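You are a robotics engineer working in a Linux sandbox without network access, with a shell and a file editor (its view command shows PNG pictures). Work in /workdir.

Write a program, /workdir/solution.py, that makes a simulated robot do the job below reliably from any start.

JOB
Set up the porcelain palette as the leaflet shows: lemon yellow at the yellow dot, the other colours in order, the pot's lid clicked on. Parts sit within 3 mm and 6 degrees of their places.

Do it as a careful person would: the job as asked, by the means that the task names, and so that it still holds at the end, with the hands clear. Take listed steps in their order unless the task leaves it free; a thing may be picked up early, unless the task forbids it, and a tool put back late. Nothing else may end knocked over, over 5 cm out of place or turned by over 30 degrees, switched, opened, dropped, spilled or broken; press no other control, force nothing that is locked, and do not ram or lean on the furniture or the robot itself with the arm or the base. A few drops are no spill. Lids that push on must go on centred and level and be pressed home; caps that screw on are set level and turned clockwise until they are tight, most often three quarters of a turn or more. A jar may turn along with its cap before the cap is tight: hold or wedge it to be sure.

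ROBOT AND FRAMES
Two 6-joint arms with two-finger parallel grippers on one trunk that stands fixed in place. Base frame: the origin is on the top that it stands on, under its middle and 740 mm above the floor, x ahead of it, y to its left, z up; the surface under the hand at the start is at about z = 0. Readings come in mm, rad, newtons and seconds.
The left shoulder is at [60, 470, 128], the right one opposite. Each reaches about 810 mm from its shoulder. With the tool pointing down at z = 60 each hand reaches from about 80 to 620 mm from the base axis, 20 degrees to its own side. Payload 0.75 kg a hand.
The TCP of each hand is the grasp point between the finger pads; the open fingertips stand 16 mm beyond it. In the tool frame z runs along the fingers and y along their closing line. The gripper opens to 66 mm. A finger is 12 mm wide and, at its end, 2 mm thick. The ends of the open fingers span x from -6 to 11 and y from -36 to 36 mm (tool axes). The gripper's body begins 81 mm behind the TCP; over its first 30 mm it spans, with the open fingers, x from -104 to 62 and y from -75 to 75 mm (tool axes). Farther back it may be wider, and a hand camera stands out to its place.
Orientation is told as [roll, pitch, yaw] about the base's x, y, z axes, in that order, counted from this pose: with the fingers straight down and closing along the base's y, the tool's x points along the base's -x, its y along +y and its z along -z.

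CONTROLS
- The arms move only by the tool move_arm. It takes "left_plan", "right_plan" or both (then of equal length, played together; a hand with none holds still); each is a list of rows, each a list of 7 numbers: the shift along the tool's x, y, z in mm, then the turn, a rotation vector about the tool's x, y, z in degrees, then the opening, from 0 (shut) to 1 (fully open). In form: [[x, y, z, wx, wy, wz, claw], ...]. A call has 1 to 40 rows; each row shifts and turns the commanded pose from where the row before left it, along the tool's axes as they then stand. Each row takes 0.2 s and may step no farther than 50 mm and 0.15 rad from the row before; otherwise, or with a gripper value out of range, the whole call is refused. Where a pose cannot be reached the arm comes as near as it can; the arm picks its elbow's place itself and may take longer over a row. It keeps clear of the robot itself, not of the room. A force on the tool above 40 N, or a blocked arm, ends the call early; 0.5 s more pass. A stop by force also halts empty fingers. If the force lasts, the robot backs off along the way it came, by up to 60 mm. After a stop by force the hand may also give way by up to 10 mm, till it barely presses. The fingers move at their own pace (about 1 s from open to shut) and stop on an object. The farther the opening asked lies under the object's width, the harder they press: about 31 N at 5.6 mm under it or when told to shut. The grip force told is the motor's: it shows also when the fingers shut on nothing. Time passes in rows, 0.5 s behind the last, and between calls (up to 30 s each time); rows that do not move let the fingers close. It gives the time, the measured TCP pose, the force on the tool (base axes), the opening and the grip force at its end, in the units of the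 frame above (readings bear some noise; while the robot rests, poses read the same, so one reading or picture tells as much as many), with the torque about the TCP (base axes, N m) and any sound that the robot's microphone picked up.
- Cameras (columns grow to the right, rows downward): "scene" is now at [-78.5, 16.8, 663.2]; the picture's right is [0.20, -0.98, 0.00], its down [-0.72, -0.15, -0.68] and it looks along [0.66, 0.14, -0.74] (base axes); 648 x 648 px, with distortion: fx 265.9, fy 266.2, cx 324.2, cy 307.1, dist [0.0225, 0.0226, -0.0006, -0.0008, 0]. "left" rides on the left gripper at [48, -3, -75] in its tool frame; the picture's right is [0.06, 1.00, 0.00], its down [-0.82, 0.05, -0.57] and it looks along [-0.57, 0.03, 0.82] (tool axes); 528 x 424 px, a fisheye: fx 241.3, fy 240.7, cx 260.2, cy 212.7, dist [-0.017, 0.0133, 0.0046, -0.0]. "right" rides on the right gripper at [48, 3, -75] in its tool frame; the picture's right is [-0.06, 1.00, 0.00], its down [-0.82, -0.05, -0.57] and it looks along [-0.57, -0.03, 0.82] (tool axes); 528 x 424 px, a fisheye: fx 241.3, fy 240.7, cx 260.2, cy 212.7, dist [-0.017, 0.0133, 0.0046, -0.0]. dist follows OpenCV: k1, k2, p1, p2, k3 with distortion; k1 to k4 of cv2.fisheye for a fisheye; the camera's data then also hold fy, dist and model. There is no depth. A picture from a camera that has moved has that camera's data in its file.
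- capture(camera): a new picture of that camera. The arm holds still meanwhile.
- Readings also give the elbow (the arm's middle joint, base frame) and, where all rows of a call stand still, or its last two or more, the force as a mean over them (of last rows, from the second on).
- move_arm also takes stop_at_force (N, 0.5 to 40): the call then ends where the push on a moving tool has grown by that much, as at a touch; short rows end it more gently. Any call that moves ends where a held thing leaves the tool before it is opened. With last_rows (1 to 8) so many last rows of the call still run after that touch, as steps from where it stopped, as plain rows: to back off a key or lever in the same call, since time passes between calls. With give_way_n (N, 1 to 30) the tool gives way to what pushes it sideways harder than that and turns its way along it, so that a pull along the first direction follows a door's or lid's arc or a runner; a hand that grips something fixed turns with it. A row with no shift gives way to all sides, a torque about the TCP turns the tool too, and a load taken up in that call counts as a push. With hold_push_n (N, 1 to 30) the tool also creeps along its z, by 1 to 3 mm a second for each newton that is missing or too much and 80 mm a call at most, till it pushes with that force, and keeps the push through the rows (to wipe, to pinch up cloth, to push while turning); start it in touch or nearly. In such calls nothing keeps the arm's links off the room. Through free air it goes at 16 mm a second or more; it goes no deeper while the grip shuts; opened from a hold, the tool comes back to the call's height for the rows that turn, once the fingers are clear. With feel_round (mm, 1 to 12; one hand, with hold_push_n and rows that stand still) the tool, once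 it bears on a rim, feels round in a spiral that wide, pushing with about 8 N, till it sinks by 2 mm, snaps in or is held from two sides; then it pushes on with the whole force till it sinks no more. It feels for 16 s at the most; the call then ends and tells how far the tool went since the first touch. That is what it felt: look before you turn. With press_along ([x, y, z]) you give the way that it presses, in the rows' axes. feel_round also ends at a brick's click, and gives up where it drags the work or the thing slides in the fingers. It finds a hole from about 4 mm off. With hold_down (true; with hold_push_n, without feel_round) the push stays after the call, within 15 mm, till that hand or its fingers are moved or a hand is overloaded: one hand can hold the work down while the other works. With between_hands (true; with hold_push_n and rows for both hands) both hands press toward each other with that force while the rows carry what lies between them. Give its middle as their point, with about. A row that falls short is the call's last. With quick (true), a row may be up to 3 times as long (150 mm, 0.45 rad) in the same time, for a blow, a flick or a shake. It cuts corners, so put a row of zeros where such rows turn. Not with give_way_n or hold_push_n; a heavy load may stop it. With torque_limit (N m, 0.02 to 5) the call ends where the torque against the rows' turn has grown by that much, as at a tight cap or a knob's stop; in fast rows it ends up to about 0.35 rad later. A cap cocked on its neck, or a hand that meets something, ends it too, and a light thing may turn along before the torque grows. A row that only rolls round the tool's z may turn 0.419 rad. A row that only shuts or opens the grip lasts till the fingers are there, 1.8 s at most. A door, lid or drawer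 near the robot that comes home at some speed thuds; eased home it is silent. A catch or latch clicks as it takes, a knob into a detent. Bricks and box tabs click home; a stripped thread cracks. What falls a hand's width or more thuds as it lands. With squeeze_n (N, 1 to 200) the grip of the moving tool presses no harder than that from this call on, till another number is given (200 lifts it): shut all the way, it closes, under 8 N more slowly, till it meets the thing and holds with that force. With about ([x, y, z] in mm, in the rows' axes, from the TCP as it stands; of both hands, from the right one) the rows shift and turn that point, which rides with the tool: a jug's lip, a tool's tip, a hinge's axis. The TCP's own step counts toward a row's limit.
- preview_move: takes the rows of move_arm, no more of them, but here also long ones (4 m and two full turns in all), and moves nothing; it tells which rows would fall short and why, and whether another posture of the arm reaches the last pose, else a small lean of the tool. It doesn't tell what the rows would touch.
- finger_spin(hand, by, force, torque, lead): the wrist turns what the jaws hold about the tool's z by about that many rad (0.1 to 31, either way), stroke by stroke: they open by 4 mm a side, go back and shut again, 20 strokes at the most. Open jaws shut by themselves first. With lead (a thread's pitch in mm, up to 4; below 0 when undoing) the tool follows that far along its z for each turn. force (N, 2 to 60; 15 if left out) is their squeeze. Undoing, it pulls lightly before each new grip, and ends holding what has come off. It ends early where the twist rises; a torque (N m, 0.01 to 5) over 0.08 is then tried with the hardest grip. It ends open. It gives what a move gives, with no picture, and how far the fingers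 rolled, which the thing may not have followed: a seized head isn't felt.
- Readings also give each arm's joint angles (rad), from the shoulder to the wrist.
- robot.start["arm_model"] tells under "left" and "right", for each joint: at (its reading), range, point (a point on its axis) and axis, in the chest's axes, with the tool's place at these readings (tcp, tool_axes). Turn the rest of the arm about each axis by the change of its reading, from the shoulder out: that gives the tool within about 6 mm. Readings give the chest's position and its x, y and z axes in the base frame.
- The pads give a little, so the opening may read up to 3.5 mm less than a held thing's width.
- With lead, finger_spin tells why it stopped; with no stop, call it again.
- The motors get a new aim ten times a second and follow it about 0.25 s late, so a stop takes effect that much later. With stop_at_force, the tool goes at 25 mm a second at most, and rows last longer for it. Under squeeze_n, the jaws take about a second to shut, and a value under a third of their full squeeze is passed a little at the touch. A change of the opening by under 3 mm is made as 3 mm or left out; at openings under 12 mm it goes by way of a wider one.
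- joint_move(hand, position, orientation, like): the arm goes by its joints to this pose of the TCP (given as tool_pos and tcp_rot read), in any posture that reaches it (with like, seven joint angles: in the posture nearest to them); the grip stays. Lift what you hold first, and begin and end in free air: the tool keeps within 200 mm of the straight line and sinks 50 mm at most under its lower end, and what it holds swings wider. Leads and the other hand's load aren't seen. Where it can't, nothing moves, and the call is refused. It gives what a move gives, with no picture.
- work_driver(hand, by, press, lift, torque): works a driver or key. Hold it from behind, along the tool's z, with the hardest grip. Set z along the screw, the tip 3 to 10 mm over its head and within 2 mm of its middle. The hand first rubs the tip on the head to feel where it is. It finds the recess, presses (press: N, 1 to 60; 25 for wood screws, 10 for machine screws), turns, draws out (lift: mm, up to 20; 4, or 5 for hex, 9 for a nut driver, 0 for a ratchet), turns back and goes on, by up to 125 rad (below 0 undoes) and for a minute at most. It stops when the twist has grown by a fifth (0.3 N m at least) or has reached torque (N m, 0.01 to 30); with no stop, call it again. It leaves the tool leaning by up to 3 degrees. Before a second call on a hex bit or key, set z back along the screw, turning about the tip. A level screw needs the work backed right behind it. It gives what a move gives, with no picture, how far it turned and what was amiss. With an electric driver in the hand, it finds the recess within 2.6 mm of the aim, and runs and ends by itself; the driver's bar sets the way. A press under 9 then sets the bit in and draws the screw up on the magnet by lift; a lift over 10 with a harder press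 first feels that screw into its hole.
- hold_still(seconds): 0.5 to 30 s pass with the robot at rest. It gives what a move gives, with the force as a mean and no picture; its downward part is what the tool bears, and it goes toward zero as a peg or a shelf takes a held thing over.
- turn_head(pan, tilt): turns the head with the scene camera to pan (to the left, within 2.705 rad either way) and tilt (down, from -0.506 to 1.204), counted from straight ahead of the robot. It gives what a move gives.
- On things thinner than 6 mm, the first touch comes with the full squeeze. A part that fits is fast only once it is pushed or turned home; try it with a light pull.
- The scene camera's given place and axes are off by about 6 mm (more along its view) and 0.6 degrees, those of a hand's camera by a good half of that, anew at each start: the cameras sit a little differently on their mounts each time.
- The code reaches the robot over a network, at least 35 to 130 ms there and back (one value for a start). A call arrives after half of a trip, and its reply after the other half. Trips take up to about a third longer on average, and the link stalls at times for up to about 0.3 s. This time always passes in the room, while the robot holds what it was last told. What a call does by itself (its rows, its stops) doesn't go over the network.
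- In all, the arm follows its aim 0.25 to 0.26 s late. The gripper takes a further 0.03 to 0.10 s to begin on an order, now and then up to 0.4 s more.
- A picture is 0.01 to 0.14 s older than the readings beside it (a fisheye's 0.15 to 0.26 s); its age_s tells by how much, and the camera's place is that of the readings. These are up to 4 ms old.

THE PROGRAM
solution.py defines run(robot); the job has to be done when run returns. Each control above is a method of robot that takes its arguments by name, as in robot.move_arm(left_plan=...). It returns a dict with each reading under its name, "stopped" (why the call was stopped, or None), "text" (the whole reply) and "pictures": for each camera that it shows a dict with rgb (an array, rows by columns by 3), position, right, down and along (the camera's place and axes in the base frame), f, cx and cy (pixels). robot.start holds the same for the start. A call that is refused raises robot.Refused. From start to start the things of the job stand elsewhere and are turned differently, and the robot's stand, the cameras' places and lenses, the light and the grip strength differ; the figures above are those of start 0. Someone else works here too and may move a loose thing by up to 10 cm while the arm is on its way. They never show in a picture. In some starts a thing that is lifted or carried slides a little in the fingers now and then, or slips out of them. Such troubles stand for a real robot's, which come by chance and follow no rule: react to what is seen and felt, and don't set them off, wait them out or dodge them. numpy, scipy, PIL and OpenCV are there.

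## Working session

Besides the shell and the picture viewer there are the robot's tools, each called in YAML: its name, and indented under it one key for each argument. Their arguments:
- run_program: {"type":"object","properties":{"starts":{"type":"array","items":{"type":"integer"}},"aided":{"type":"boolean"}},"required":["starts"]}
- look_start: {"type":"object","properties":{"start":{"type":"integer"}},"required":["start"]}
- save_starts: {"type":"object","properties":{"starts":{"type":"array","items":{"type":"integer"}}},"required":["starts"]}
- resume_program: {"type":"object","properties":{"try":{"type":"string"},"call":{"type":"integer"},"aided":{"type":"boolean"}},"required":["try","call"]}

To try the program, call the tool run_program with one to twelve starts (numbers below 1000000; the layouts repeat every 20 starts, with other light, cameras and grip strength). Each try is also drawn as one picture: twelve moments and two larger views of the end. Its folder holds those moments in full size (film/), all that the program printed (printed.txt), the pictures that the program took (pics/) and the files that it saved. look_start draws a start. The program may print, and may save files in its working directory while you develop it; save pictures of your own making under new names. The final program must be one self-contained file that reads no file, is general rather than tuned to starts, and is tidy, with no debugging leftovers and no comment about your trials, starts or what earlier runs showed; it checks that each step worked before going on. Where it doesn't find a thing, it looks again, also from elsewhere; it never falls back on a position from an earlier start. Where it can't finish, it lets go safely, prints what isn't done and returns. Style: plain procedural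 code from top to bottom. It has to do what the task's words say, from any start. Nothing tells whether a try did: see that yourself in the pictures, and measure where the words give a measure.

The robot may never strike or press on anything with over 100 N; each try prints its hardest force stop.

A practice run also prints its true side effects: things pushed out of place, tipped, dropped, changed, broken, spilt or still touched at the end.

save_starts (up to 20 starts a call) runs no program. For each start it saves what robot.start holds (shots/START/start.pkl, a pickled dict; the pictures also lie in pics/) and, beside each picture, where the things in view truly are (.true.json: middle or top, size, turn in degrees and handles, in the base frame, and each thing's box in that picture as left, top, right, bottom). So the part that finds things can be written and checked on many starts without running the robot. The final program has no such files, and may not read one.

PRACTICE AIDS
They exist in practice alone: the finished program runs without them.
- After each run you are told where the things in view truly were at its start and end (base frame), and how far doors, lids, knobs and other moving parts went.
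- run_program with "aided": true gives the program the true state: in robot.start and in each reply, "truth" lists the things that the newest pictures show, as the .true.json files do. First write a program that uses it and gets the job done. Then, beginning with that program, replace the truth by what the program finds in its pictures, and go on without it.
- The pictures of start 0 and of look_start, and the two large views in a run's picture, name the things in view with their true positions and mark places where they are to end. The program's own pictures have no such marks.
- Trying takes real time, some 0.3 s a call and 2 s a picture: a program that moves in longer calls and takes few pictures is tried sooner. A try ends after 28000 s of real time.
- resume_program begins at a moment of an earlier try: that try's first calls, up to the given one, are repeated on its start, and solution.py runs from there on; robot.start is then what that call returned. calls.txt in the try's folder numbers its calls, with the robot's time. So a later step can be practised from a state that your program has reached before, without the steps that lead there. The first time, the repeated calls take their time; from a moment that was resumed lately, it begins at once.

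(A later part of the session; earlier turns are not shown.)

```bash
cd /workdir && cat p2*.py p3*.py
```

```text
# ---------------------------------------------------------------- shapes

FLOOR, RIB_TOP, TRAY = 8.0, 13.2, 4.0
POCKET_RADIUS, CORNER, HALF_PLATE = 75.0, 100.9, 127.7
SLOPE = np.tan(np.radians(15))
HEIGHT = dict(well=20.0, cup=20.0, pot=44.0, lid=11.5)
RADIUS = dict(cup=21.8, pot=25.0, lid=28.0)
PAINTS = {"lemon yellow": (1.06, 1.0, 0.22), "ochre": (0.85, 0.64, 0.23), "orange": (1.02, 0.5, 0.16),
          "scarlet": (0.87, 0.14, 0.17), "rose": (1.02, 0.59, 0.77), "violet": (0.56, 0.27, 0.8),
          "ultramarine": (0.2, 0.32, 0.87), "turquoise": (0.18, 0.84, 0.91), "sap green": (0.29, 0.61, 0.21),
          "burnt sienna": (0.57, 0.29, 0.21), "slate grey": (0.62, 0.66, 0.74), "lamp black": (0.19, 0.18, 0.2)}


def list_parts():
    """The parts in the leaflet's order, each with its seat in the palette's frame; the dot lies toward -x."""
    parts = [dict(name=name, kind="well", colour=colour,
                  seat=flat(*POCKET_RADIUS * unit(180 - 30 * k), FLOOR, 90 - 30 * k))
             for k, (name, colour) in enumerate(PAINTS.items())]
    parts += [dict(name=f"cup {k + 1}", kind="cup", colour=(0.78, 0.77, 0.78),
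                   seat=flat(*CORNER * 2 ** 0.5 * unit(45 + 90 * k), FLOOR, 0)) for k in range(4)]
    parts.append(dict(name="pot", kind="pot", colour=(0.27, 0.43, 0.6), seat=shift(z=FLOOR)))
    parts.append(dict(name="lid", kind="lid", colour=(0.42, 0.65, 0.87), seat=shift(z=FLOOR + 35.7)))
    return [dict(part, pose=None, known=False, placed=False, misses=[], failed=[]) for part in parts]


def well_corners(inset=0.0):
    """Outline of a paint well, anticlockwise; its wide end lies toward +y."""
    end = 25.0 - inset
    middle = 18.1 - inset / np.cos(np.radians(15))
    narrow, wide = middle - end * SLOPE, middle + end * SLOPE
    return np.array([(narrow, -end), (wide, end), (-wide, end), (-narrow, -end)])


def outline(kind, z):
    corners = well_corners() if kind == "well" else RADIUS[kind] * unit(np.arange(0, 360, 22.5)).T
    return np.c_[corners, np.full(len(corners), z)]


def outside(kind, points):
    """How far points, in a part's frame, lie outside its outline as seen from above."""
    x, y = points[..., 0], points[..., 1]
    if kind == "well":
        return np.maximum(abs(y) - 25.0, (abs(x) - 18.1 - y * SLOPE) * np.cos(np.radians(15)))
    return np.hypot(x, y) - RADIUS[kind]


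def loop_edge(corners, z, outward, spacing, trim):
    """Edge samples round an anticlockwise polygon."""
    sides = []
    for start, end in zip(corners, np.roll(corners, -1, 0)):
        start, end = (start, end)[::outward]
        sides.append(line_edge([*start, z], [*end, z], int((norm(end - start) - 2 * trim) / spacing) + 1, trim))
    return np.vstack(sides)


def rib_outline():
    """Both sides of all the palette's blue ribs, at their top."""
    edges = []
    for apothem, outward in ((46.3, -1), (49.6, 1), (100.4, -1), (103.6, 1)):
        corners = unit(15 + 30 * np.arange(12)).T * apothem / np.cos(np.radians(15))
        edges.append(loop_edge(corners, RIB_TOP, outward, 4.5, 5))
    for angle in range(15, 360, 30):
        spoke = np.vstack([line_edge([56, -1.6, RIB_TOP], [98, -1.6, RIB_TOP], 9),
                           line_edge([98, 1.6, RIB_TOP], [56, 1.6, RIB_TOP], 9)])
        edges.append(move_edges(flat(0, 0, 0, angle), spoke))
    edges += [ring_edge((0, 0), 25.4, RIB_TOP, 32, -1), ring_edge((0, 0), 28.6, RIB_TOP, 32, 1)]
    for x in (-CORNER, CORNER):
        for y in (-CORNER, CORNER):
            edges += [ring_edge((x, y), 22.4, RIB_TOP, 28, -1), ring_edge((x, y), 25.4, RIB_TOP, 28, 1)]
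    return np.vstack(edges)


def move_edges(pose, edges):
    return np.c_[carry(pose, edges[:, :3]), edges[:, 3:6] @ pose[:3, :3].T, edges[:, 6]]


RIBS = rib_outline()
PLATE = loop_edge(HALF_PLATE * np.array([(1, -1), (1, 1), (-1, 1), (-1, -1)]), FLOOR, -1, 8, 25)
WELL_RIM = loop_edge(well_corners(0.1), 20, -1, 3.5, 3)
WELL_INSIDE = loop_edge(well_corners(2.1), 20, 1, 3.5, 3)
WELL_PAINT = loop_edge(well_corners(2.1), 16.7, 1, 3.5, 3)


def part_edges(kind, eye, seated):
    """The edges of a part that show from an eye in its frame; a seat hides its foot."""
    if kind == "well":
        return np.vstack([WELL_RIM, WELL_INSIDE, WELL_PAINT[~facing(WELL_PAINT, eye)]])
    radius, height = RADIUS[kind], HEIGHT[kind]
    top = ring_edge((0, 0), radius, height, 48, -1)
    near = ~facing(top, eye)
    edges = [top[~near], ring_edge((0, 0), radius - 0.6, 0, 48, -1)[near & (kind == "lid" or not seated)]]
    if norm(eye[:2]) > radius + 10:
        for side in (-1, 1):
            x, y = radius * unit(np.degrees(np.arctan2(eye[1], eye[0]) + side * np.arccos(radius / norm(eye[:2]))))
            edges.append(line_edge(*[(x, y, height), (x, y, 3)][::side], int(height / 5), 2))
    inside = ring_edge((0, 0), radius - 2.2, height, 48, 1)
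    if kind == "cup":
        return np.vstack([either_way(np.vstack(edges)), inside])
    return np.vstack(edges + [inside[near & (kind == "pot")]])


def palette_edges(placed, eye):
    """The edges of the palette and of the wells in it that show well from an eye in its frame."""
    ribs = RIBS.copy()
    ribs[facing(ribs, eye), 2] = FLOOR
    paints = []
    for part in placed:
        ribs = ribs[outside(part["kind"], carry(inv(part["seat"]), ribs[:, :3])) > 2.2]
        if part["kind"] == "well":
            near = facing(WELL_INSIDE, carry(inv(part["seat"]), eye))
            paints.append(move_edges(part["seat"], np.vstack([WELL_INSIDE[near], WELL_PAINT[~near]])))
    edges = np.vstack([ribs, PLATE[facing(PLATE, eye)], *paints])
    rays = (eye - edges[:, :3]) / np.maximum(eye[2] - edges[:, 2:3], 1.0)
    shown = norm(rays[:, :2], axis=1) < GRAZE
    for part in placed:
        for z in np.arange(part["seat"][2, 3] + HEIGHT[part["kind"]], RIB_TOP, -7.0):
            rise = z - edges[:, 2:3]
            crossing = carry(inv(part["seat"]), edges[:, :3] + rays * rise)
            shown &= (outside(part["kind"], crossing) > 1.5) | (rise[:, 0] < 4)
    return edges[shown]


GRAZE = 2.0


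def channel_of(kind, rgb):
    """The mix of colours in which a kind of part stands out."""
    return 1.5 * (rgb[..., 2] - rgb[..., 0]) if kind in ("pot", "lid") else rgb.min(-1)


def finger_outline(opening, side):
    """One finger's silhouette in the tool's frame, from its knuckle over its tip and back along its pad."""
    points = np.array([(21, 90, -25), (18.9, 10.6, -25), (8.1, 1, 16.3), (8.1, 0, 16.3), (-1.7, 0, 16.3),
                       (-14, 0, -57), (-19, 0, -90), (21, 90, -90)])
    return (points + (0, opening / 2 + 0.7, 0)) * (1, side, 1)


def finger_edges(opening):
    edges = []
    for side in (-1, 1):
        points = finger_outline(opening, side)
        for first, count, trim in ((1, 14, 4), (3, 4, 2.5), (4, 16, 5)):
            edges.append(line_edge(*points[first:first + 2][::side], count, trim))
    return np.vstack(edges)


def blank(view, free, outline, margin):
    """Take a closed outline, given in the camera's frame, out of a mask of free pixels."""
    dense = np.linspace(outline, np.roll(outline, -1, 0), 8, endpoint=False).transpose(1, 0, 2).reshape(-1, 3)
    polygon = np.rint(np.clip(project(view, dense), -2000, 2000)).astype(np.int32)
    cover = np.zeros(free.shape, np.uint8)
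    cv2.fillPoly(cover, [polygon], 1)
    cv2.polylines(cover, [polygon], True, 1, 2 * margin + 1)
    return free & (cover == 0)


# ---------------------------------------------------------------- finding things

GRAIN = 2.0


def grid_of(left, right, near, far, z):
    """Points of a level plane, GRAIN apart, with x along the columns and y along the rows."""
    xs, ys = np.meshgrid(np.arange(near, far + 0.1, GRAIN), np.arange(right, left + 0.1, GRAIN))
    return np.dstack([xs, ys, np.full(xs.shape, float(z))])


def colours_at(view, points):
    """The colours that a view shows at an (n, m, 3) array of points, and where it shows any."""
    pixels = project(view, carry(inv(view["pose"]), points))
    return pixels_at(view["rgb"], pixels), is_free(view["free"], pixels)


def likeness(image, shown, stencil, mask):
    """Normalised correlation of the shown parts of an image with a stencil, less where much is hidden."""
    def spread(values, kernel):
        return cv2.filter2D((values * shown).astype(np.float32), -1, (kernel / mask.sum()).astype(np.float32),
                            borderType=cv2.BORDER_CONSTANT)

    stencil = (stencil - stencil[mask].mean()) / stencil[mask].std() * mask
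    share = np.maximum(spread(1, mask), 0.01)
    mean = spread(image, mask) / share
    variance = np.maximum(spread(image ** 2, mask) / share - mean ** 2, 0)
    return (spread(image, stencil) - mean * spread(1, stencil)) / np.sqrt((variance + 25) * np.maximum(share, 0.75))


def sharpened(image):
    return image - cv2.GaussianBlur(image, (0, 0), 5 / GRAIN)


def shape_scores(view, kind, area, floor):
    """For each point of an area: how much it looks like a kind of part, at which yaw, and its colour.

    From near by a part is known by its rim; from the head a round one shows as a blob.
    """
    by_rim = kind == "well" or (view["model"] == "fisheye" and kind != "lid")
    rgb, shown = colours_at(view, grid_of(*area, floor + HEIGHT[kind] * (1.0 if by_rim else 0.5)))
    patch = grid_of(42, -42, -42, 42, 0)
    yaws = np.arange(0, 360, 12 if kind == "well" else 360)
    gaps = [outside(kind, carry(flat(0, 0, 0, -yaw), patch)) for yaw in yaws]
    image = channel_of(kind, rgb)
    if by_rim:
        image = sharpened(np.log(np.maximum(image, 0) + 30) * 150)
        scores = [likeness(image, shown, sharpened(np.exp(-((gap + 0.5) / 2.8) ** 2)), abs(gap + 3) < 9) / 0.65
                  for gap in gaps]
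    else:
        scores = [likeness(image, shown, np.clip(-gaps[0] / 4, -1, 1), gaps[0] < 12) / 0.88]
    sample = abs(gaps[0] + 3) < 2.5 if by_rim and kind != "well" else abs(patch).max(2) < 9
    sums = cv2.filter2D(np.dstack([rgb, np.ones_like(image)]) * shown[..., None], -1, np.float32(sample))
    return np.max(scores, 0), yaws[np.argmax(scores, 0)], sums[..., :3] / np.maximum(sums[..., 3:], 1) / view["white"]


def colour_miss(seen, colour):
    """How far colours are from a paint's, which may lie in the shade."""
    colour = np.array(colour)
    light = np.clip(seen @ colour / (colour @ colour), 0.55, 1.3)
    return norm(seen / light[..., None] - colour, axis=-1) + 0.15 * abs(1 - light)


def find_parts(view, parts, area, floor, expected, taken):
    """The poses of those of the parts that a view shows in an area, by name; expected places are favoured."""
    places, found = grid_of(*area, 0)[..., :2], {}
    vacant = np.ones(places.shape[:2], bool)
    for pose in taken:
        vacant &= norm(places - pose[:2, 3], axis=2) > 26
    for kind in ("well", "lid", "pot", "cup"):
        sought = [part for part in parts if part["kind"] == kind]
        if not sought:
            continue
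        shape, yaws, colours = shape_scores(view, kind, area, floor)
        merits = {part["name"]: shape - 1.5 * colour_miss(colours, part["colour"]) for part in sought}
        for name in set(merits) & set(expected):
            merits[name] += 0.1 - np.minimum(norm(places - expected[name][:2, 3], axis=2) / 400, 0.25)
        while merits:
            name = max(merits, key=lambda name: (merits[name] * vacant).max())
            merit = merits.pop(name) * vacant
            at = np.unravel_index(merit.argmax(), merit.shape)
            if merit[at] < LEAST_MERIT[kind]:
                break
            found[name] = flat(*places[at], floor, yaws[at])
            MERIT[name] = merit[at]
            vacant &= norm(places - places[at], axis=2) > 33
    return found


MERIT = {}
LEAST_MERIT = dict(well=0.4, lid=0.62, pot=0.4, cup=0.55)


def scatter(span, yaws=(0,), heights=(0,)):
    """Small level shifts and turns to try round a guess."""
    steps = np.linspace(-span, span, 2 * int(span / 1.5) + 1)
    return [flat(x, y, z, yaw) for x in steps for y in steps for z in heights for yaw in yaws]


def locate(view, channel, model, guess, trials, spread, free=None):
    """Fit a model at a guessed pose (base frame) and the best of some trials round it.

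    Gives its pose, the number of its edge samples that are found and their share of those in view.
    """
    guesses = [inv(view["pose"]) @ guess]
    if trials:
        edges = model(inv(guesses[0])[:3, 3])
        guesses += best_guesses(view, channel, edges[::1 + len(edges) // 250], guesses[0] @ trials, 1.5, 5, free)
    fits = [fit_edges(view, channel, model, pose, spread, (7, 5, 4, 3, 2, 2), free) for pose in guesses]
    pose, hits, shown = max(fits, key=lambda fit: fit[1])
    return view["pose"] @ pose, hits, hits / shown


def locate_part(view, kind, guess, trials, spread, seated=False):
    spread = spread if kind == "well" else [*spread[:5], 0.01]
    return locate(view, channel_of(kind, view["rgb"]), lambda eye: part_edges(kind, eye, seated), guess, trials, spread)


def locate_palette(view, placed, guess, trials, spread, free=None):
    return locate(view, view["rgb"].min(2), lambda eye: palette_edges(placed, eye), guess, trials, spread, free)


def find_palette(view, placed):
    """The palette's pose with its yellow dot toward -x, or None."""
    grid, patch = grid_of(450, -450, 60, 640, FLOOR), grid_of(150, -150, -150, 150, 0)
    rgb, shown = colours_at(view, grid)
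    yaws, scores = np.arange(-45, 45, 6), []
    for yaw in yaws:
        local = abs(carry(flat(0, 0, 0, -yaw), patch)[..., :2])
        gap = local.max(2) - HALF_PLATE
        rings = np.exp(-((norm(local - CORNER, axis=2) - 24) / 4) ** 2)
        scores.append(likeness(rgb.min(2), shown, np.clip(-gap / 4, -1, 1) - 2 * rings,
                               (gap < 14) & (norm(local, axis=2) > 112)))
    turn, *at = np.unravel_index(np.argmax(scores), np.shape(scores))
    guess = flat(*grid[tuple(at)][:2], 0, yaws[turn])
    pose, hits, share = locate_palette(view, placed, guess, scatter(6, (-3, 0, 3)), [3, 3, 2, 0.3, 0.3, 3])
    turned = [pose @ flat(0, 0, 0, yaw) for yaw in range(0, 360, 90)]
    dots = [colours_at(view, carry(pose, grid_of(6, -6, -124, -110, FLOOR)))[0] / view["white"] for pose in turned]
    yellow = [(dot[..., :2].min(2) - dot[..., 2]).max() for dot in dots]
    MERIT['pal'] = (np.max(scores), hits, share, np.round(yellow, 2))
    pose = turned[np.argmax(yellow)]
    if share < 0.4 or max(yellow) < 0.15:
        return None
    return flat(*pose[:2, 3], 0, yaw_of(pose))
```

```bash
cd /workdir && cat p4*.py p5*.py
```

```text
# ---------------------------------------------------------------- arms

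JOINTS = [0, 1, 3, 4, 5, 6]
FULL_OPENING = 66.0
STIFFNESS = np.array([70.0, 280.0, 200.0, 100.0, 150.0, 25.0]) * 1000
DITHER = np.array([0.006, 0.020, 0.012, 0.005, 0.007, 0.008])


def make_arm(robot, name):
    model = robot.start["arm_model"][name]
    chest = np.array(robot.start["chest position"])
    axes = np.array(model["axis"])[JOINTS]
    arm = dict(robot=robot, name=name, at=np.array(model["at"])[JOINTS], range=np.array(model["range"])[JOINTS],
               axis=axes / norm(axes, axis=1)[:, None], point=np.array(model["point"])[JOINTS] + chest,
               home=frame(Rotation.from_matrix(np.transpose(model["tool_axes"])).as_matrix(), model["tcp"] + chest),
               sag=np.zeros(6), opening=FULL_OPENING, offsets=[], parked=False, part=None, snapped=False)
    take_readings(arm, robot.start)
    arm["aim"] = arm["read"]
    return arm


def forward(arm, joints):
    """The tool's pose and its Jacobian at these joint angles."""
    pose, axes, points = np.eye(4), [], []
    for axis, point, angle in zip(arm["axis"], arm["point"], joints - arm["at"]):
        axes.append(pose[:3, :3] @ axis)
        points.append(carry(pose, point))
        rotation = cv2.Rodrigues(axis * angle)[0]
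        pose = pose @ frame(rotation, point - rotation @ point)
    pose = pose @ arm["home"]
    return pose, np.vstack([np.cross(axes, pose[:3, 3] - np.array(points)).T, np.transpose(axes)])


def solve(arm, goal, joints):
    """Joint angles for a tool pose, sought from a posture near by."""
    for _ in range(40):
        pose, jacobian = forward(arm, joints)
        turn = Rotation.from_matrix(goal[:3, :3] @ pose[:3, :3].T).as_rotvec()
        step = np.linalg.lstsq(jacobian, np.r_[goal[:3, 3] - pose[:3, 3], turn], rcond=None)[0]
        joints = joints + step * min(1.0, 0.3 / (abs(step).max() + 1e-12))
        if abs(step).max() < 1e-5:
            break
    return joints


def posture(arm, goal):
    """Joint angles for a tool pose in the usual posture: elbow up, wrist unflipped."""
    wrist = carry(goal, np.array([0, 0, -200.0])) - arm["point"][1]
    heading = np.degrees(np.arctan2(wrist[1], wrist[0]))
    roll = np.radians(wrap(yaw_of(goal @ DOWN) - heading))
    side = arm["axis"][0][2]
    return solve(arm, goal, np.array([side * np.radians(heading), 0.3, 1.4, 0.0, 1.5, -side * roll]))


def take_readings(arm, reply):
    name = arm["name"]
    turn = Rotation.from_euler("xyz", reply[name + "_tcp_rot"]).as_matrix()
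    arm["read"] = frame(turn, reply[name + "_tool_pos"]) @ DOWN
    arm["joints"] = solve(arm, arm["read"], np.array(reply[name + "_joint angles"])[JOINTS])
    arm["width"] = reply[name + "_grip_width"]
    arm["snapped"] = arm["snapped"] or "heard: snap" in reply["text"]
    arm["reply"] = reply


def rows_to(start, poses, claw):
    """Rows through poses and the pose they end at; they are rounded as the robot rounds them, so nothing adds up."""
    rows = []
    for pose in poses:
        step = np.round(untwist(inv(start) @ pose), 1)
        rows.append([*map(float, step), claw])
        start = start @ twist(step)
    return rows, start


def play(arm, poses, rest=0):
    """Send the commanded tool through these poses; a move that is cut short raises RuntimeError."""
    steps, claw = [arm["aim"]], arm["opening"] / FULL_OPENING
    for pose in poses:
        last, step = steps[-1], untwist(inv(steps[-1]) @ pose)
        count = int(max(1, np.ceil(max(norm(step[:3]) / 45, norm(step[3:]) / 8))))
        steps += [last @ twist(step * k / count) for k in range(1, count + 1)]
    rows, arm["aim"] = rows_to(steps[0], steps[1:], claw)
    rows += [[0.0] * 6 + [claw]] * rest
    arm["parked"] = False
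    for first in range(0, len(rows), 40):
        reply = arm["robot"].move_arm(**{arm["name"] + "_plan": rows[first:first + 40]})
        take_readings(arm, reply)
        if reply["stopped"] or "out of reach" in reply["text"]:
            arm["aim"] = arm["read"]
            raise RuntimeError(reply["stopped"] or "out of reach")
    return reply


def sagged(arm, joints):
    """The pose to command so that the arm comes to rest at these joint angles."""
    return forward(arm, joints + arm["sag"])[0]


def route(arm, goals, stride=30.0, swing=8.0):
    """Commanded poses along straight lines through the goals, the wrist turning the way its range allows."""
    poses, first = [], solve(arm, arm["aim"], arm["joints"])
    for goal in goals:
        last = posture(arm, goal) + arm["sag"]
        start, end = forward(arm, first)[0], forward(arm, last)[0]
        turned = [forward(arm, first + (last - first) * k)[0] for k in np.linspace(0, 1, 5)]
        turn = sum(norm(untwist(inv(a) @ b)[3:]) for a, b in zip(turned, turned[1:]))
        count = int(max(1, np.ceil(max(norm(end[:3, 3] - start[:3, 3]) / stride, turn / (0.95 * swing)))))
        poses += [frame(forward(arm, first + (last - first) * k)[0][:3, :3], (start + (end - start) * k)[:3, 3])
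                  for k in np.arange(1, count + 1) / count]
        first = last
    return poses


def raised(pose, height):
    return shift(z=max(0.0, height - pose[2, 3])) @ pose


def way_to(arm, goal, height):
    """Up to a safe height, across, and down to a goal."""
    return route(arm, [raised(arm["read"], height), raised(goal, height), goal])


def can_reach(arm, goal):
    """Whether the robot's own preview lets the tool come down to a goal, and somewhat nearer to its shoulder."""
    inward = (arm["point"][1] - goal[:3, 3]) * (1, 1, 0)
    poses = route(arm, [raised(goal, 170), shift(*inward * 8 / norm(inward) - (0, 0, 5)) @ goal], 1000, 100)
    reply = arm["robot"].preview_move(**{arm["name"] + "_plan": rows_to(arm["aim"], poses, 1.0)[0]})
    return "short" not in reply["text"]


def shake(arm, joints, count=10, size=1.0):
    """A dying wobble of all joints, which leaves them in the middle of their friction."""
    return [sagged(arm, joints + DITHER * size * (-1) ** (k // 2) * (1 - k / count)) for k in range(count)] + [
        sagged(arm, joints)]


def pressing(arm, goal, force):
    """Joint angles that make the soft arm, held up at a goal, push straight down with a force."""
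    joints = solve(arm, goal, arm["joints"])
    return joints - forward(arm, joints)[1][2] * force / STIFFNESS


def circling(arm, goal, force, radius):
    """One lap round a goal and back to it, pushing down and wobbling all the way."""
    laps = [shift(*radius * min(1.0, k / 2, (16 - k) / 2) * unit(30 * k)) @ goal for k in range(1, 17)]
    return [sagged(arm, pressing(arm, pose, force) + 0.6 * DITHER * (-1) ** (k // 2)) for k, pose in enumerate(laps)]


def settle(arm, goal, within, tries, lead=(), size=1.0):
    """Bring the read pose to a goal in free air, learning how far the joints sag; gives the miss."""
    joints = posture(arm, goal)
    for _ in range(tries):
        play(arm, list(lead) + shake(arm, joints, size=size), rest=1)
        lead = ()
        miss = arm["read"][:3, 3] - goal[:3, 3]
        gain = 0.8 if norm(miss) > 2 else 0.45
        arm["sag"] = np.clip(arm["sag"] + gain * np.clip(joints - arm["joints"], -0.03, 0.03), -0.08, 0.08)
        note("settle", miss, arm["sag"] * 1e3, joints)
        if norm(miss * (1, 1, 0.4)) < within:
            break
    return miss


def park(arm, yaw=0):
    """Wait high up beside the work; the last move, by the joints, makes the commanded pose known again."""
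    if arm["parked"]:
        return
    goal = flat(330, arm["point"][1][1], 260, yaw) @ DOWN
    play(arm, route(arm, [raised(arm["read"], 110), goal], 44)[:-1])
    take_readings(arm, arm["robot"].joint_move(
        hand=arm["name"], position=goal[:3, 3].tolist(), orientation=[0, 0, np.radians(yaw)],
        like=np.insert(posture(arm, goal), 2, 0).tolist()))
    arm["aim"], arm["parked"] = goal, not yaw


def set_opening(arm, opening, rest=4):
    arm["opening"] = float(np.clip(opening, 0, FULL_OPENING))
    return play(arm, [], rest=rest)


def hand_view(arm):
    """A picture from the hand, placed by the readings, with the fingers masked."""
    view = make_view(arm["robot"].capture(camera=arm["name"])["pictures"][arm["name"]])
    view["pose"] = arm["read"] @ arm["mount"]
    for side in (-1, 1):
        view["free"] = blank(view, view["free"], carry(inv(arm["mount"]), finger_outline(arm["width"], side)), 4)
    return view


def find_mount(arm):
    """Where the hand's camera really sits, from how the open fingers look, and how well they fit."""
    play(arm, [], rest=2)
    view = make_view(arm["robot"].capture(camera=arm["name"])["pictures"][arm["name"]])
    channel = np.minimum(view["rgb"].max(2), 110)
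    edges, nominal = finger_edges(arm["width"]), inv(view["pose"]) @ arm["read"]
    grid = np.arange(-9, 9.1, 1.5)
    guesses = [nominal @ shift(x, y, z) for x in grid for y in grid for z in grid]
    fits = [fit_edges(view, channel, lambda eye: edges, guess, [3, 3, 3, 0.2, 0.2, 0.2], (5, 3, 2))
            for guess in best_guesses(view, channel, edges, guesses, 2.5, 3)]
    pose, hits, shown = max(fits, key=lambda fit: fit[1])
    return inv(pose), hits / shown


def calibrate_mount(arm):
    best = 0.0
    for yaw in (0, 50, -50):
        park(arm, yaw)
        mount, share = find_mount(arm)
        note("mount", mount[:3, 3], share)
        if share >= best:
            arm["mount"], best = mount, share
        if best > 0.8:
            break


def offset_near(arm, pose):
    """How this arm's readings were last seen to differ from the survey near a pose."""
    near = sorted(arm["offsets"][::-1], key=lambda known: norm(known[0] - pose[:2, 3]) // 40)
    return shift(*near[0][1]) if near else np.eye(4)


# ---------------------------------------------------------------- choosing grips

BLOCKED = 100.0
BODY = np.array([(x, y, -81.0) for x in (-104, -62, -20, 20, 62) for y in (-75, -37, 0, 37, 75)])
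FLANKS = np.array([(x, y, -81.0) for x in (-35, 35) for y in (-75, 75)] + [(-20, 0, -200), (20, 0, -200)])
TIP_HEIGHT = dict(well=9.5, cup=9.5, pot=30.0, lid=2.5)


def list_grips(kind):
    """Ways to hold a kind of part: the tool's pose in its frame, the width held, a cost, and if it can be seated so."""
    grips = []
    for yaw in range(0, 360, 90 if kind == "well" else 30):
        across = kind == "well" and yaw % 180 == 90
        width = 2 * RADIUS[kind] if kind != "well" else 39.0 if across else 50.0
        for lean in (0, 10, -10, 20, -20, -28):
            pose = flat(0, 0, TIP_HEIGHT[kind] + 4, yaw) @ DOWN @ twist([0, 0, 0, 0, lean, 0]) @ shift(-3, 0, -12.3)
            grips.append(dict(name=(yaw, lean), pose=pose, width=width, cost=(lean / 20) ** 2 + 0.5 * across, seats=not across))
    return grips


def finger_room(tool, width, others):
    """The least gap between the closed fingers or the gripper's body and the other parts."""
    fingers = [(x, side * (width / 2 + thickness), z) for side in (-1, 1)
               for x, thickness, z in ((-2, 2, 16), (3, 2, 16), (8, 2, 16), (-4, 4, 4), (11, 4, 4),
                                       (-8, 9, -14), (16, 9, -14))]
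    points = np.vstack([carry(tool, np.array(fingers, float)), carry(tool, BODY) - (0, 0, 12)])
    room = 30.0
    for kind, pose in others:
        if norm(pose[:2, 3] - tool[:2, 3]) < 170:
            local = carry(inv(pose), points)
            room = min(room, outside(kind, local)[local[:, 2] < HEIGHT[kind] + 2].min(initial=room))
    return room


def ramp(value, start, limit):
    share = max(0.0, (value - start) / (limit - start))
    return 3 * share ** 2 if share < 1 else BLOCKED


def strain(job, arm, tool):
    """How awkward a tool pose is: near the end of the reach or the roll, the arm's foot, the leaflet or the mast."""
    wrist = carry(tool, np.array([0, 0, -200.0])) - arm["point"][1]
    roll = abs(wrap(yaw_of(tool @ DOWN) - np.degrees(np.arctan2(wrist[1], wrist[0]))))
    body, outward = carry(tool, BODY), (tool[:3, 3] - arm["point"][1])[:2]
    inmost = ((carry(tool, FLANKS) - arm["point"][1])[:, :2] @ outward).min() / norm(outward)
    return (ramp(norm(wrist + (0, 0, 45)), 525, 592) + ramp(roll, 135, 166) + ramp(inmost, 132, 108)
            + ramp((body[:, 0] - 0.5 * body[:, 2]).max() - job["leaflet"], -15, 10)
            + ramp(norm(body[:, :2], axis=1).min(), 80, 45) + ramp(body[:, 2].min(), 70, 45))


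def spare_spot(job, others):
    """A free place on the table in front of the palette, within reach of both arms."""
    def badness(spot):
        edge = abs(carry(inv(job["palette"]), spot[:3, 3])[:2]).max() - HALF_PLATE
        crowd = min([norm(pose[:2, 3] - spot[:2, 3]) for _, pose in others] + [200])
        return ramp(edge, 60, 38) + ramp(crowd, 100, 65) + norm(spot[:2, 3] - (160, 0)) / 60

    return min((shift(x, y) for x in range(110, 200, 10) for y in range(-120, 121, 30)), key=badness)


def best_goal(job, arm, grip, goals, others):
    """The cost and the pose of the easiest of some places for a part that is held in a grip."""
    costs = [extra + strain(job, arm, goal @ grip["pose"]) for extra, goal in goals]
    costs = [cost + ramp(finger_room(goal @ grip["pose"], grip["width"], others), 14, 4) if cost < BLOCKED else cost
             for cost, (_, goal) in zip(costs, goals)]
    return min(costs), goals[np.argmin(costs)][1]


def seats_of(job, part):
    """The poses in which a part may end; a round one may be turned at will."""
    return [(0.0, job["palette"] @ part["seat"] @ flat(0, 0, 0, yaw))
            for yaw in range(0, 360, 360 if part["kind"] == "well" else 30)]


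def other_parts(job, part):
    """The kinds and surveyed poses of what the gripper has to keep clear of."""
    return [(other["kind"], job["palette"] @ other["seat"] if other["placed"] else other["pose"])
            for other in job["parts"] if other is not part and (other["placed"] or other["pose"] is not None)
            and (part["kind"], other["kind"]) != ("lid", "pot")]


def list_plans(job, part):
    """For each arm and grip, where the part had best be taken: to its seat or, for a new grip, to the table."""
    grips, others, plans = list_grips(part["kind"]), other_parts(job, part), []
    for arm in job["arms"]:
        for grip in grips:
            cost, goal = best_goal(job, arm, grip, seats_of(job, part), others)
            if grip["seats"] and cost < BLOCKED:
                plans.append(dict(arm=arm, grip=grip, goal=goal, cost=cost + grip["cost"], final=True))
    spot = spare_spot(job, others)
    spots = [(3.0 + min([plan["cost"] + strain(job, plan["arm"], goal @ plan["grip"]["pose"]) for plan in plans],
                        default=BLOCKED), goal) for goal in (spot @ flat(0, 0, 0, yaw) for yaw in range(0, 360, 30))]
    for arm in job["arms"]:
        for grip in grips:
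            cost, goal = best_goal(job, arm, grip, spots, others)
            plans.append(dict(arm=arm, grip=grip, goal=goal, cost=cost + grip["cost"], final=False))
    for plan in plans:
        plan["cost"] += 2 * part["failed"].count((plan["arm"]["name"], plan["grip"]["name"]))
    return plans


def choose_plan(job, plans, pose, others):
    """The cheapest plan whose grip is free and within reach for a part at this pose."""
    def total(plan):
        tool = pose @ plan["grip"]["pose"]
        return plan["cost"] + strain(job, plan["arm"], tool) + ramp(finger_room(tool, plan["grip"]["width"], others), 14, 4)

    for cost, plan in sorted(((total(plan), plan) for plan in plans), key=lambda pair: pair[0]):
        arm, grip = plan["arm"], plan["grip"]["pose"]
        if cost < BLOCKED / 2 and can_reach(arm, pose @ grip) and can_reach(arm, plan["goal"] @ grip):
            note("plan", arm["name"], round(cost, 2), plan["final"], untwist(DOWN @ grip)[3:])
            return plan
    raise RuntimeError("no grip is free and within reach")


def clear_height(start, end, others):
    """How high the foot of what is carried has to be on its way."""
    line = np.linspace(start[:2, 3], end[:2, 3], 30)
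    return 25 + max([RIB_TOP] + [pose[2, 3] + HEIGHT[kind] for kind, pose in others
                                 if norm(line - pose[:2, 3], axis=1).min() < 85])
```

```bash
cd /workdir && cat p6*.py
```

```text
# ---------------------------------------------------------------- looking round

WORKSPACE = (680, -680, 60, 520)


def placed_parts(job):
    return [part for part in job["parts"] if part["placed"]]


def taken_seats(job):
    return [job["palette"] @ part["seat"] for part in placed_parts(job)]


def share_out_cups(job):
    """The cups are all alike: give each free corner the nearest."""
    cups = [part for part in job["parts"] if part["kind"] == "cup" and not part["placed"] and part["pose"] is not None]
    poses = [cup["pose"] for cup in cups]
    gaps = [[norm((job["palette"] @ cup["seat"] - pose)[:2, 3]) ** 2 for pose in poses] for cup in cups]
    for row, column in zip(*linear_sum_assignment(np.reshape(gaps, (len(cups), len(cups))))):
        cups[row]["pose"] = poses[column]


def survey(job, wanted):
    """Find the palette and the parts that are still to be placed; tells whether the wanted one was seen."""
    robot, loose = job["robot"], [part for part in job["parts"] if not part["placed"]]
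    for head in (None, (0.5, 0.9), (-0.5, 0.9), (0.0, 0.95)):
        if head:
            robot.turn_head(pan=head[0], tilt=head[1])
            robot.hold_still(seconds=0.5)
        view = make_view(robot.capture(camera="scene")["pictures"]["scene"])
        palette = find_palette(view, placed_parts(job))
        if palette is None:
            continue
        job["palette"] = palette
        expected = {part["name"]: part["pose"] for part in loose if part["pose"] is not None}
        found = find_parts(view, loose, WORKSPACE, TRAY, expected, taken_seats(job) + wanted["misses"][-2:])
        for part in loose:
            part["pose"] = found.get(part["name"], part["pose"])
        share_out_cups(job)
        job["leaflet"] = max(job["leaflet"], palette[0, 3] + HALF_PLATE * abs(palette[0, :2]).sum() + 5)
        note("survey", palette[:2, 3], yaw_of(palette), MERIT["pal"], len(found), len(loose), round(MERIT.get(wanted["name"], 0), 2))
        if wanted["name"] in found:
            return True
    if job["palette"] is None:
        raise RuntimeError("the palette is not found")
    return False


def search_by_hand(job, wanted):
    """Look for a part with the hands' cameras, all over the table."""
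    loose = [part for part in job["parts"] if not part["placed"]]
    for arm in job["arms"]:
        side = np.sign(arm["point"][1][1])
        for x, y in ((380, 450), (380, 250), (380, 50), (220, 50), (220, 200)):
            play(arm, way_to(arm, shift(x, side * y, 170) @ DOWN, 170), rest=2)
            area = (side * y + 180, side * y - 180, x - 160, x + 140)
            view = hand_view(arm)
            for floor in FLOORS:
                found = find_parts(view, loose, area, floor, {}, taken_seats(job) + wanted["misses"][-2:])
                if wanted["name"] in found:
                    wanted["pose"] = found[wanted["name"]]
                    return park(arm)
        park(arm)
    wanted["misses"] = []
    raise RuntimeError("not found")


# ---------------------------------------------------------------- picking up

FLOORS = (TRAY, RIB_TOP + 2, FLOOR + HEIGHT["well"])


def sight(view, part, near, poses, taken):
    """Tell a part from its neighbours in a close picture, whatever it stands on; gives its pose and theirs."""
    kind, (x, y, z) = part["kind"], poses[part["name"]][:3, 3]
    for floor in [z] + [floor for floor in FLOORS if abs(floor - z) > 7]:
        found = find_parts(view, near, (y + 150, y - 150, x - 150, x + 150), floor, poses, taken)
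        note("found", floor, {name: round(float(MERIT[name]), 2) for name in found})
        if part["name"] in found:
            guess = found[part["name"]]
            if kind != "well":
                guess = flat(*guess[:3, 3], yaw_of(poses[part["name"]]))
            trials = scatter(6, (-4, 0, 4) if kind == "well" else (0,), (-5, 0, 5))
            seen, hits, share = locate_part(view, kind, guess, trials, [5, 5, 8, 4, 4, 6])
            note("first", seen[:3, 3], seen[:3, 3] - (x, y, z), seen[:2, 2] * 57, yaw_of(seen), hits, share)
            if share > 0.5 and hits > 20:
                return seen, {name: shift(z=seen[2, 3] - floor) @ pose for name, pose in found.items()}
    part["misses"].append(part["pose"])
    raise RuntimeError("not where it was seen")


def approach(job, part):
    """Hover over a part until the best grip on it lies straight below; gives the plan, its pose and its neighbours."""
    plans = list_plans(job, part)
    plan = choose_plan(job, plans, part["pose"], other_parts(job, part))
    arm = plan["arm"]
    loose = [other for other in job["parts"] if not other["placed"] and other["pose"] is not None]
    offset = offset_near(arm, part["pose"])
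    poses = {other["name"]: offset @ other["pose"] for other in loose}
    taken = [(other["kind"], offset @ job["palette"] @ other["seat"]) for other in placed_parts(job)]
    for loyalty in (1, 4, 8, 8):
        pose, plan["cost"] = poses[part["name"]], plan["cost"] - loyalty
        hover = shift(z=65) @ pose @ plan["grip"]["pose"]
        play(arm, way_to(arm, hover, clear_height(arm["read"], hover, other_parts(job, part)) + 20), rest=2)
        near = [other for other in loose if norm(poses[other["name"]][:2, 3] - pose[:2, 3]) < 190]
        seen, found = sight(hand_view(arm), part, near, poses, [seat for _, seat in taken])
        moved = norm(seen[:2, 3] - pose[:2, 3]) > 25
        if not moved and not arm["offsets"]:
            poses = {name: shift(*(seen - pose)[:3, 3]) @ known for name, known in poses.items()}
        if norm(seen[:3, 3] - part["pose"][:3, 3]) < 35 and abs(seen[2, 3] - part["pose"][2, 3]) < 8:
            arm["offsets"].append((part["pose"][:2, 3], (seen - part["pose"])[:3, 3]))
        poses.update(found)
        poses[part["name"]] = seen
        part["pose"] = upright(inv(offset_near(arm, seen)) @ seen)
        others = taken + [(other["kind"], poses[other["name"]]) for other in loose if other is not part]
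        before, plan = plan, choose_plan(job, [plan for plan in plans if plan["arm"] is arm], seen, others)
        if plan["grip"] is before["grip"] and not moved:
            return plan, seen, others
    raise RuntimeError("no steady view")


def pick_up(job, part):
    """Grip a part, lift it and measure how it is held; gives the plan."""
    plan, pose, others = approach(job, part)
    arm, grip, kind = plan["arm"], plan["grip"], part["kind"]
    room = finger_room(pose @ grip["pose"], grip["width"], others)
    arm["opening"] = min(FULL_OPENING, grip["width"] + (room + 8 * (not grip["seats"]) if room < 20 else 30))
    goal = shift(z=HEIGHT[kind] - TIP_HEIGHT[kind] + 14) @ pose @ grip["pose"]
    part["failed"].append((arm["name"], grip["name"]))
    settle(arm, goal, 2.0, 3, route(arm, [goal], 20))
    pose, hits, share = locate_part(hand_view(arm), kind, pose, scatter(3), [3, 3, 3, 3, 3, 3])
    note("second", pose[:3, 3], pose[:2, 2] * 57, yaw_of(pose), hits, share, room)
    if share < 0.5 or hits < 20:
        raise RuntimeError("not clearly seen")
    goal = pose @ grip["pose"]
    if norm(settle(arm, goal, 1.5, 3, route(arm, [shift(z=2) @ goal], 10), 0.8)) > 5:
        raise RuntimeError("the fingers do not get round it")
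    set_opening(arm, 0, rest=6)
    note("gripped", arm["width"], arm["reply"][arm["name"] + "_grip_force"])
    if not -5 < arm["width"] - grip["width"] < 3:
        raise RuntimeError("missed")
    part["failed"].pop()
    gap = (inv(arm["read"]) @ pose - inv(grip["pose"]))[:3, 3]
    arm.update(part=part, grip=grip["pose"], held=shift(gap[0], 0, gap[2]) @ inv(grip["pose"]), source=pose)
    play(arm, route(arm, [shift(z=25) @ goal], 10), rest=2)
    track(arm, hand_view(arm), 0.0)
    return plan


def track(arm, view, margin):
    """Check in a picture how the part is held; a new pose counts where it fits better by the margin."""
    kind, held = arm["part"]["kind"], arm["held"]
    if arm["width"] < 25:
        raise RuntimeError("slipped out")
    slides = [inv(held) @ twist([x, 0, 10 + z, 0, turn, 0]) @ shift(z=-10) @ held
              for x in np.arange(-9, 9.1, 1.5) for z in range(-4, 11, 2) for turn in range(-16, 17, 4)]
    fits = [locate_part(view, kind, arm["read"] @ held, trials, [spread] * 6)
            for trials, spread in (([], 0.02), ([], 2), (slides, 2))]
    seen, hits, share = max(zip(fits, (margin, 1.0, 0.85)), key=lambda pair: pair[0][1] * pair[1])[0]
    change = untwist(inv(arm["read"] @ held) @ fits[1][0])
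    note("held", change, [fit[1] for fit in fits], share, arm["width"], *(["SLID", untwist(inv(arm["read"] @ held) @ seen)] if margin and seen is not fits[0][0] else []))
    if share < 0.3:
        raise RuntimeError("not clearly seen in the hand")
    slid = untwist(arm["grip"] @ inv(arm["read"]) @ seen)
    if norm(slid[:3]) > 14 or norm(slid[3:]) > 12:
        raise RuntimeError("has slid too far in the fingers")
    if seen is not fits[0][0]:
        arm["held"] = inv(arm["read"]) @ seen


# ---------------------------------------------------------------- putting down

ENTRY = dict(well=5.2, cup=5.2, pot=5.2, lid=8.0)


def let_go(arm):
    """Take the load off the hand, open it and raise it."""
    if arm["width"] > 25:
        play(arm, shake(arm, arm["joints"], 4, 0.5))
        set_opening(arm, FULL_OPENING, rest=5)
    arm["part"], here = None, arm["read"]
    play(arm, route(arm, [shift(z=3) @ here, shift(z=30) @ here], 8), rest=2)
    arm["opening"] = FULL_OPENING


def set_down(job, arm, place):
    """Lower the held part at a place, given by this arm's readings, till it bears, and let go."""
    part, goal, arm["part"] = arm["part"], place @ inv(arm["held"]), None
    height = clear_height(arm["read"], goal, other_parts(job, part)) + goal[2, 3] - place[2, 3]
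    settle(arm, shift(z=22) @ goal, 3.0, 2, way_to(arm, shift(z=22) @ goal, height))
    play(arm, route(arm, [shift(z=10) @ goal], 6))
    for depth in range(-1, 30, 4):
        play(arm, shake(arm, posture(arm, shift(z=-depth) @ goal), 8, 0.7), rest=2)
        if depth > 3 and arm["read"][2, 3] - goal[2, 3] + depth > 4:
            break
    part["pose"], part["known"] = upright(inv(offset_near(arm, place)) @ arm["read"] @ arm["held"]), True
    let_go(arm)


def free_hands(job):
    """Put back whatever is still held, and park both arms."""
    for arm in job["arms"]:
        if not arm["parked"]:
            play(arm, [], rest=3)
            if arm["part"] and arm["width"] > 25:
                set_down(job, arm, arm["source"])
            elif arm["opening"] < FULL_OPENING:
                let_go(arm)
            park(arm)


def hide(view, kind, pose, margin):
    """The view's free pixels without those of a part."""
    corners = np.vstack([outline(kind, 0), outline(kind, HEIGHT[kind])])
    hull = cv2.convexHull(np.rint(project(view, carry(inv(view["pose"]) @ pose, corners))).astype(np.int32))
    cover = np.zeros(view["free"].shape, np.uint8)
    cv2.fillPoly(cover, [hull], 1)
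    cv2.polylines(cover, [hull], True, 1, 2 * margin + 1)
    return view["free"] & (cover == 0)


def measure_palette(job, view, palette, kind, pose, first=False):
    """The palette's pose in a hand's picture in which a part hides some of it."""
    trials, spread = scatter(3), [2, 2, 2, 1, 1, 1]
    if first:
        trials, spread = scatter(24, (-4, 0, 4)), [5, 5, 5, 3, 3, 3]
    found, hits, share = locate_palette(view, placed_parts(job), palette, trials, spread, hide(view, kind, pose, 6))
    note("palette", untwist(inv(palette) @ found), hits, share)
    if share < 0.45 or hits < 30:
        raise RuntimeError("the palette is not clearly seen")
    return found


def look_down(job, arm, palette, first=False):
    """Measure the held part and the palette in one picture; gives the palette's pose."""
    view = hand_view(arm)
    track(arm, view, 1.4)
    return measure_palette(job, view, palette, arm["part"]["kind"], arm["read"] @ arm["held"], first)


def line_up(job, arm, palette, place, within):
    """Bring the held part to a place in the palette's frame, by sight; gives the palette's pose."""
    for _ in range(3):
        goal = palette @ place @ inv(arm["held"])
        settle(arm, goal, within, 4, route(arm, [goal], 10), 0.8)
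        palette = look_down(job, arm, palette)
        miss = untwist(inv(palette @ place) @ arm["read"] @ arm["held"])
        note("off", miss)
        if norm(miss[:2]) < within + 0.3 and norm(miss[3:]) < 2:
            break
    return palette


def bear_down(arm, goal, force, radius=0.0):
    """Push down at a goal, after a small lap round it if a radius is given."""
    laps = circling(arm, goal, force, radius) if radius else []
    reply = play(arm, laps + shake(arm, pressing(arm, goal, force), 8, 0.7), rest=2)
    note("bear", force, radius, (arm["read"] - goal)[:3, 3], reply[arm["name"] + "_mean force"])
    return reply


def sink(arm, home, rim):
    """Stir the held part till it drops over its seat's rim and push it down; home is the tool's pose there."""
    def height():
        return (arm["read"] - home)[2, 3]

    for radius in (0, 1.5, 2.5, 3.5):
        bear_down(arm, shift(z=min(height(), rim) - 1) @ home, 4, radius)
        note("height", height())
        if height() < rim - 2:
            break
    for _ in range(3):
        before = height()
        bear_down(arm, frame(home[:3, :3], arm["read"][:3, 3] - (0, 0, np.clip(before, 0, 1.5))), 7)
        note("height", height())
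        if before - height() < 0.7:
            break


def find_seated(job, arm, part, palette, first=False):
    """Measure the palette and a part that has been let go in it; gives the palette's pose and the part's in it."""
    view, kind = hand_view(arm), part["kind"]
    palette = measure_palette(job, view, palette, kind, palette @ part["seat"], first)
    seen, hits, share = locate_part(view, kind, palette @ part["seat"], scatter(4.5, heights=(0, 4, 8)), [2] * 6)
    note("RESULT", part["name"], untwist(inv(palette @ part["seat"]) @ seen), hits, share)
    if share < 0.45:
        raise RuntimeError("not clearly seen in its place")
    return palette, inv(palette) @ seen


def put_in(job, part, plan):
    """Bring the held part over its seat, work it in, let go and check how it sits."""
    arm, rim = plan["arm"], ENTRY[part["kind"]]
    seat = inv(job["palette"]) @ plan["goal"]
    palette = offset_near(arm, plan["goal"]) @ job["palette"]
    goal = shift(z=45) @ palette @ seat @ inv(arm["held"])
    height = clear_height(arm["read"], goal, other_parts(job, part)) + goal[2, 3] - seat[2, 3] - 45
    settle(arm, goal, 5.0, 2, way_to(arm, goal, height))
    palette = look_down(job, arm, palette, True)
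    arm["offsets"].append((plan["goal"][:2, 3], (palette @ seat - plan["goal"])[:3, 3]))
    palette = line_up(job, arm, palette, shift(z=26) @ seat, 1.8)
    for nudge in ((0, 0), (0, 0), (1, 0), (-1, 0), (0, 1), (0, -1)):
        place = seat @ shift(*nudge)
        palette = line_up(job, arm, palette, shift(z=rim + 4) @ place, 0.7)
        sink(arm, palette @ place @ inv(arm["held"]), rim)
        palette = look_down(job, arm, palette)
        off = untwist(inv(palette @ seat) @ arm["read"] @ arm["held"])
        note("seated?", off)
        if off[2] < 2.3:
            break
        play(arm, route(arm, [shift(z=rim + 4 - off[2]) @ arm["read"]], 3))
    else:
        raise RuntimeError("does not go in")
    let_go(arm)
    pose = find_seated(job, arm, part, palette)[1]
    part["pose"], part["known"] = upright(job["palette"] @ pose), True
    off = untwist(inv(part["seat"]) @ pose)
    if norm(off[:2]) > 2.5 or off[2] > 2.2 or norm(off[3:]) > 4:
        raise RuntimeError("does not sit in its place")
    part["placed"] = True


def press_lid(job, lid):
    """Push the lid that lies on the pot down with two fingertips, harder and harder, till it clicks."""
    free_hands(job)
    tips = [flat(0, 0, HEIGHT["lid"], yaw) @ DOWN @ twist([0, 0, 0, 0, lean, 0]) @ shift(-3, 0, -16.3)
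            for lean in (0, -10) for yaw in range(-90, 91, 30)]
    seat = job["palette"] @ lid["seat"]
    arm, tip = min(((arm, tip) for arm in job["arms"] for tip in tips),
                   key=lambda pair: strain(job, pair[0], seat @ pair[1]) + tilt_of(pair[1] @ DOWN) / 5)
    palette = offset_near(arm, seat) @ job["palette"]
    hover = shift(z=35) @ palette @ lid["seat"] @ tip
    settle(arm, hover, 5.0, 2, way_to(arm, hover, hover[2, 3]))
    palette, pose = find_seated(job, arm, lid, palette, True)
    goal = palette @ shift(*pose[:3, 3]) @ tip
    arm["opening"] = 24.0
    settle(arm, shift(z=6) @ goal, 1.0, 4, route(arm, [shift(z=6) @ goal], 8), 0.8)
    for force in (5, 11, 17, 22, 27, 31, 34):
        bear_down(arm, goal, force)
        if arm["snapped"]:
            break
    play(arm, route(arm, [shift(z=35) @ goal], 8))
    set_opening(arm, FULL_OPENING)
    find_seated(job, arm, lid, palette)


# ---------------------------------------------------------------- the job

def move_part(job, part):
    """Take a part to its seat or, if it needs another grip, to the table."""
    free_hands(job)
    if not part["known"] and not survey(job, part):
        search_by_hand(job, part)
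    part["known"] = False
    plan = pick_up(job, part)
    if plan["final"]:
        put_in(job, part, plan)
    else:
        set_down(job, plan["arm"], offset_near(plan["arm"], plan["goal"]) @ plan["goal"])


def lid_clicked(job):
    return any(arm["snapped"] for arm in job["arms"])


def attempt(job, name, step, *arguments):
    """Run a step and tell whether it went through."""
    try:
        step(job, *arguments)
        return True
    except (RuntimeError, job["robot"].Refused) as trouble:
        print(f"{name}: {trouble}")
        return False


def run(robot):
    job = dict(robot=robot, arms=[make_arm(robot, name) for name in ("right", "left")],
               parts=list_parts(), palette=None, leaflet=0.0)
    for arm in job["arms"]:
        calibrate_mount(arm)
    for part in job["parts"]:
        note("=====", part["name"])
        for _ in range(12):
            if not part["placed"]:
                attempt(job, part["name"], move_part, part)
        if not part["placed"]:
            break
    lid = job["parts"][-1]
    for _ in range(3):
        if lid["placed"] and not lid_clicked(job):
            attempt(job, "lid", press_lid, lid)
    any(attempt(job, "hands", free_hands) for _ in range(3))
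    missing = [part["name"] for part in job["parts"] if not part["placed"]] + ["the lid's click"] * (not lid_clicked(job))
    print("Not done: " + ", ".join(missing) if missing else "The palette is set up.")
```

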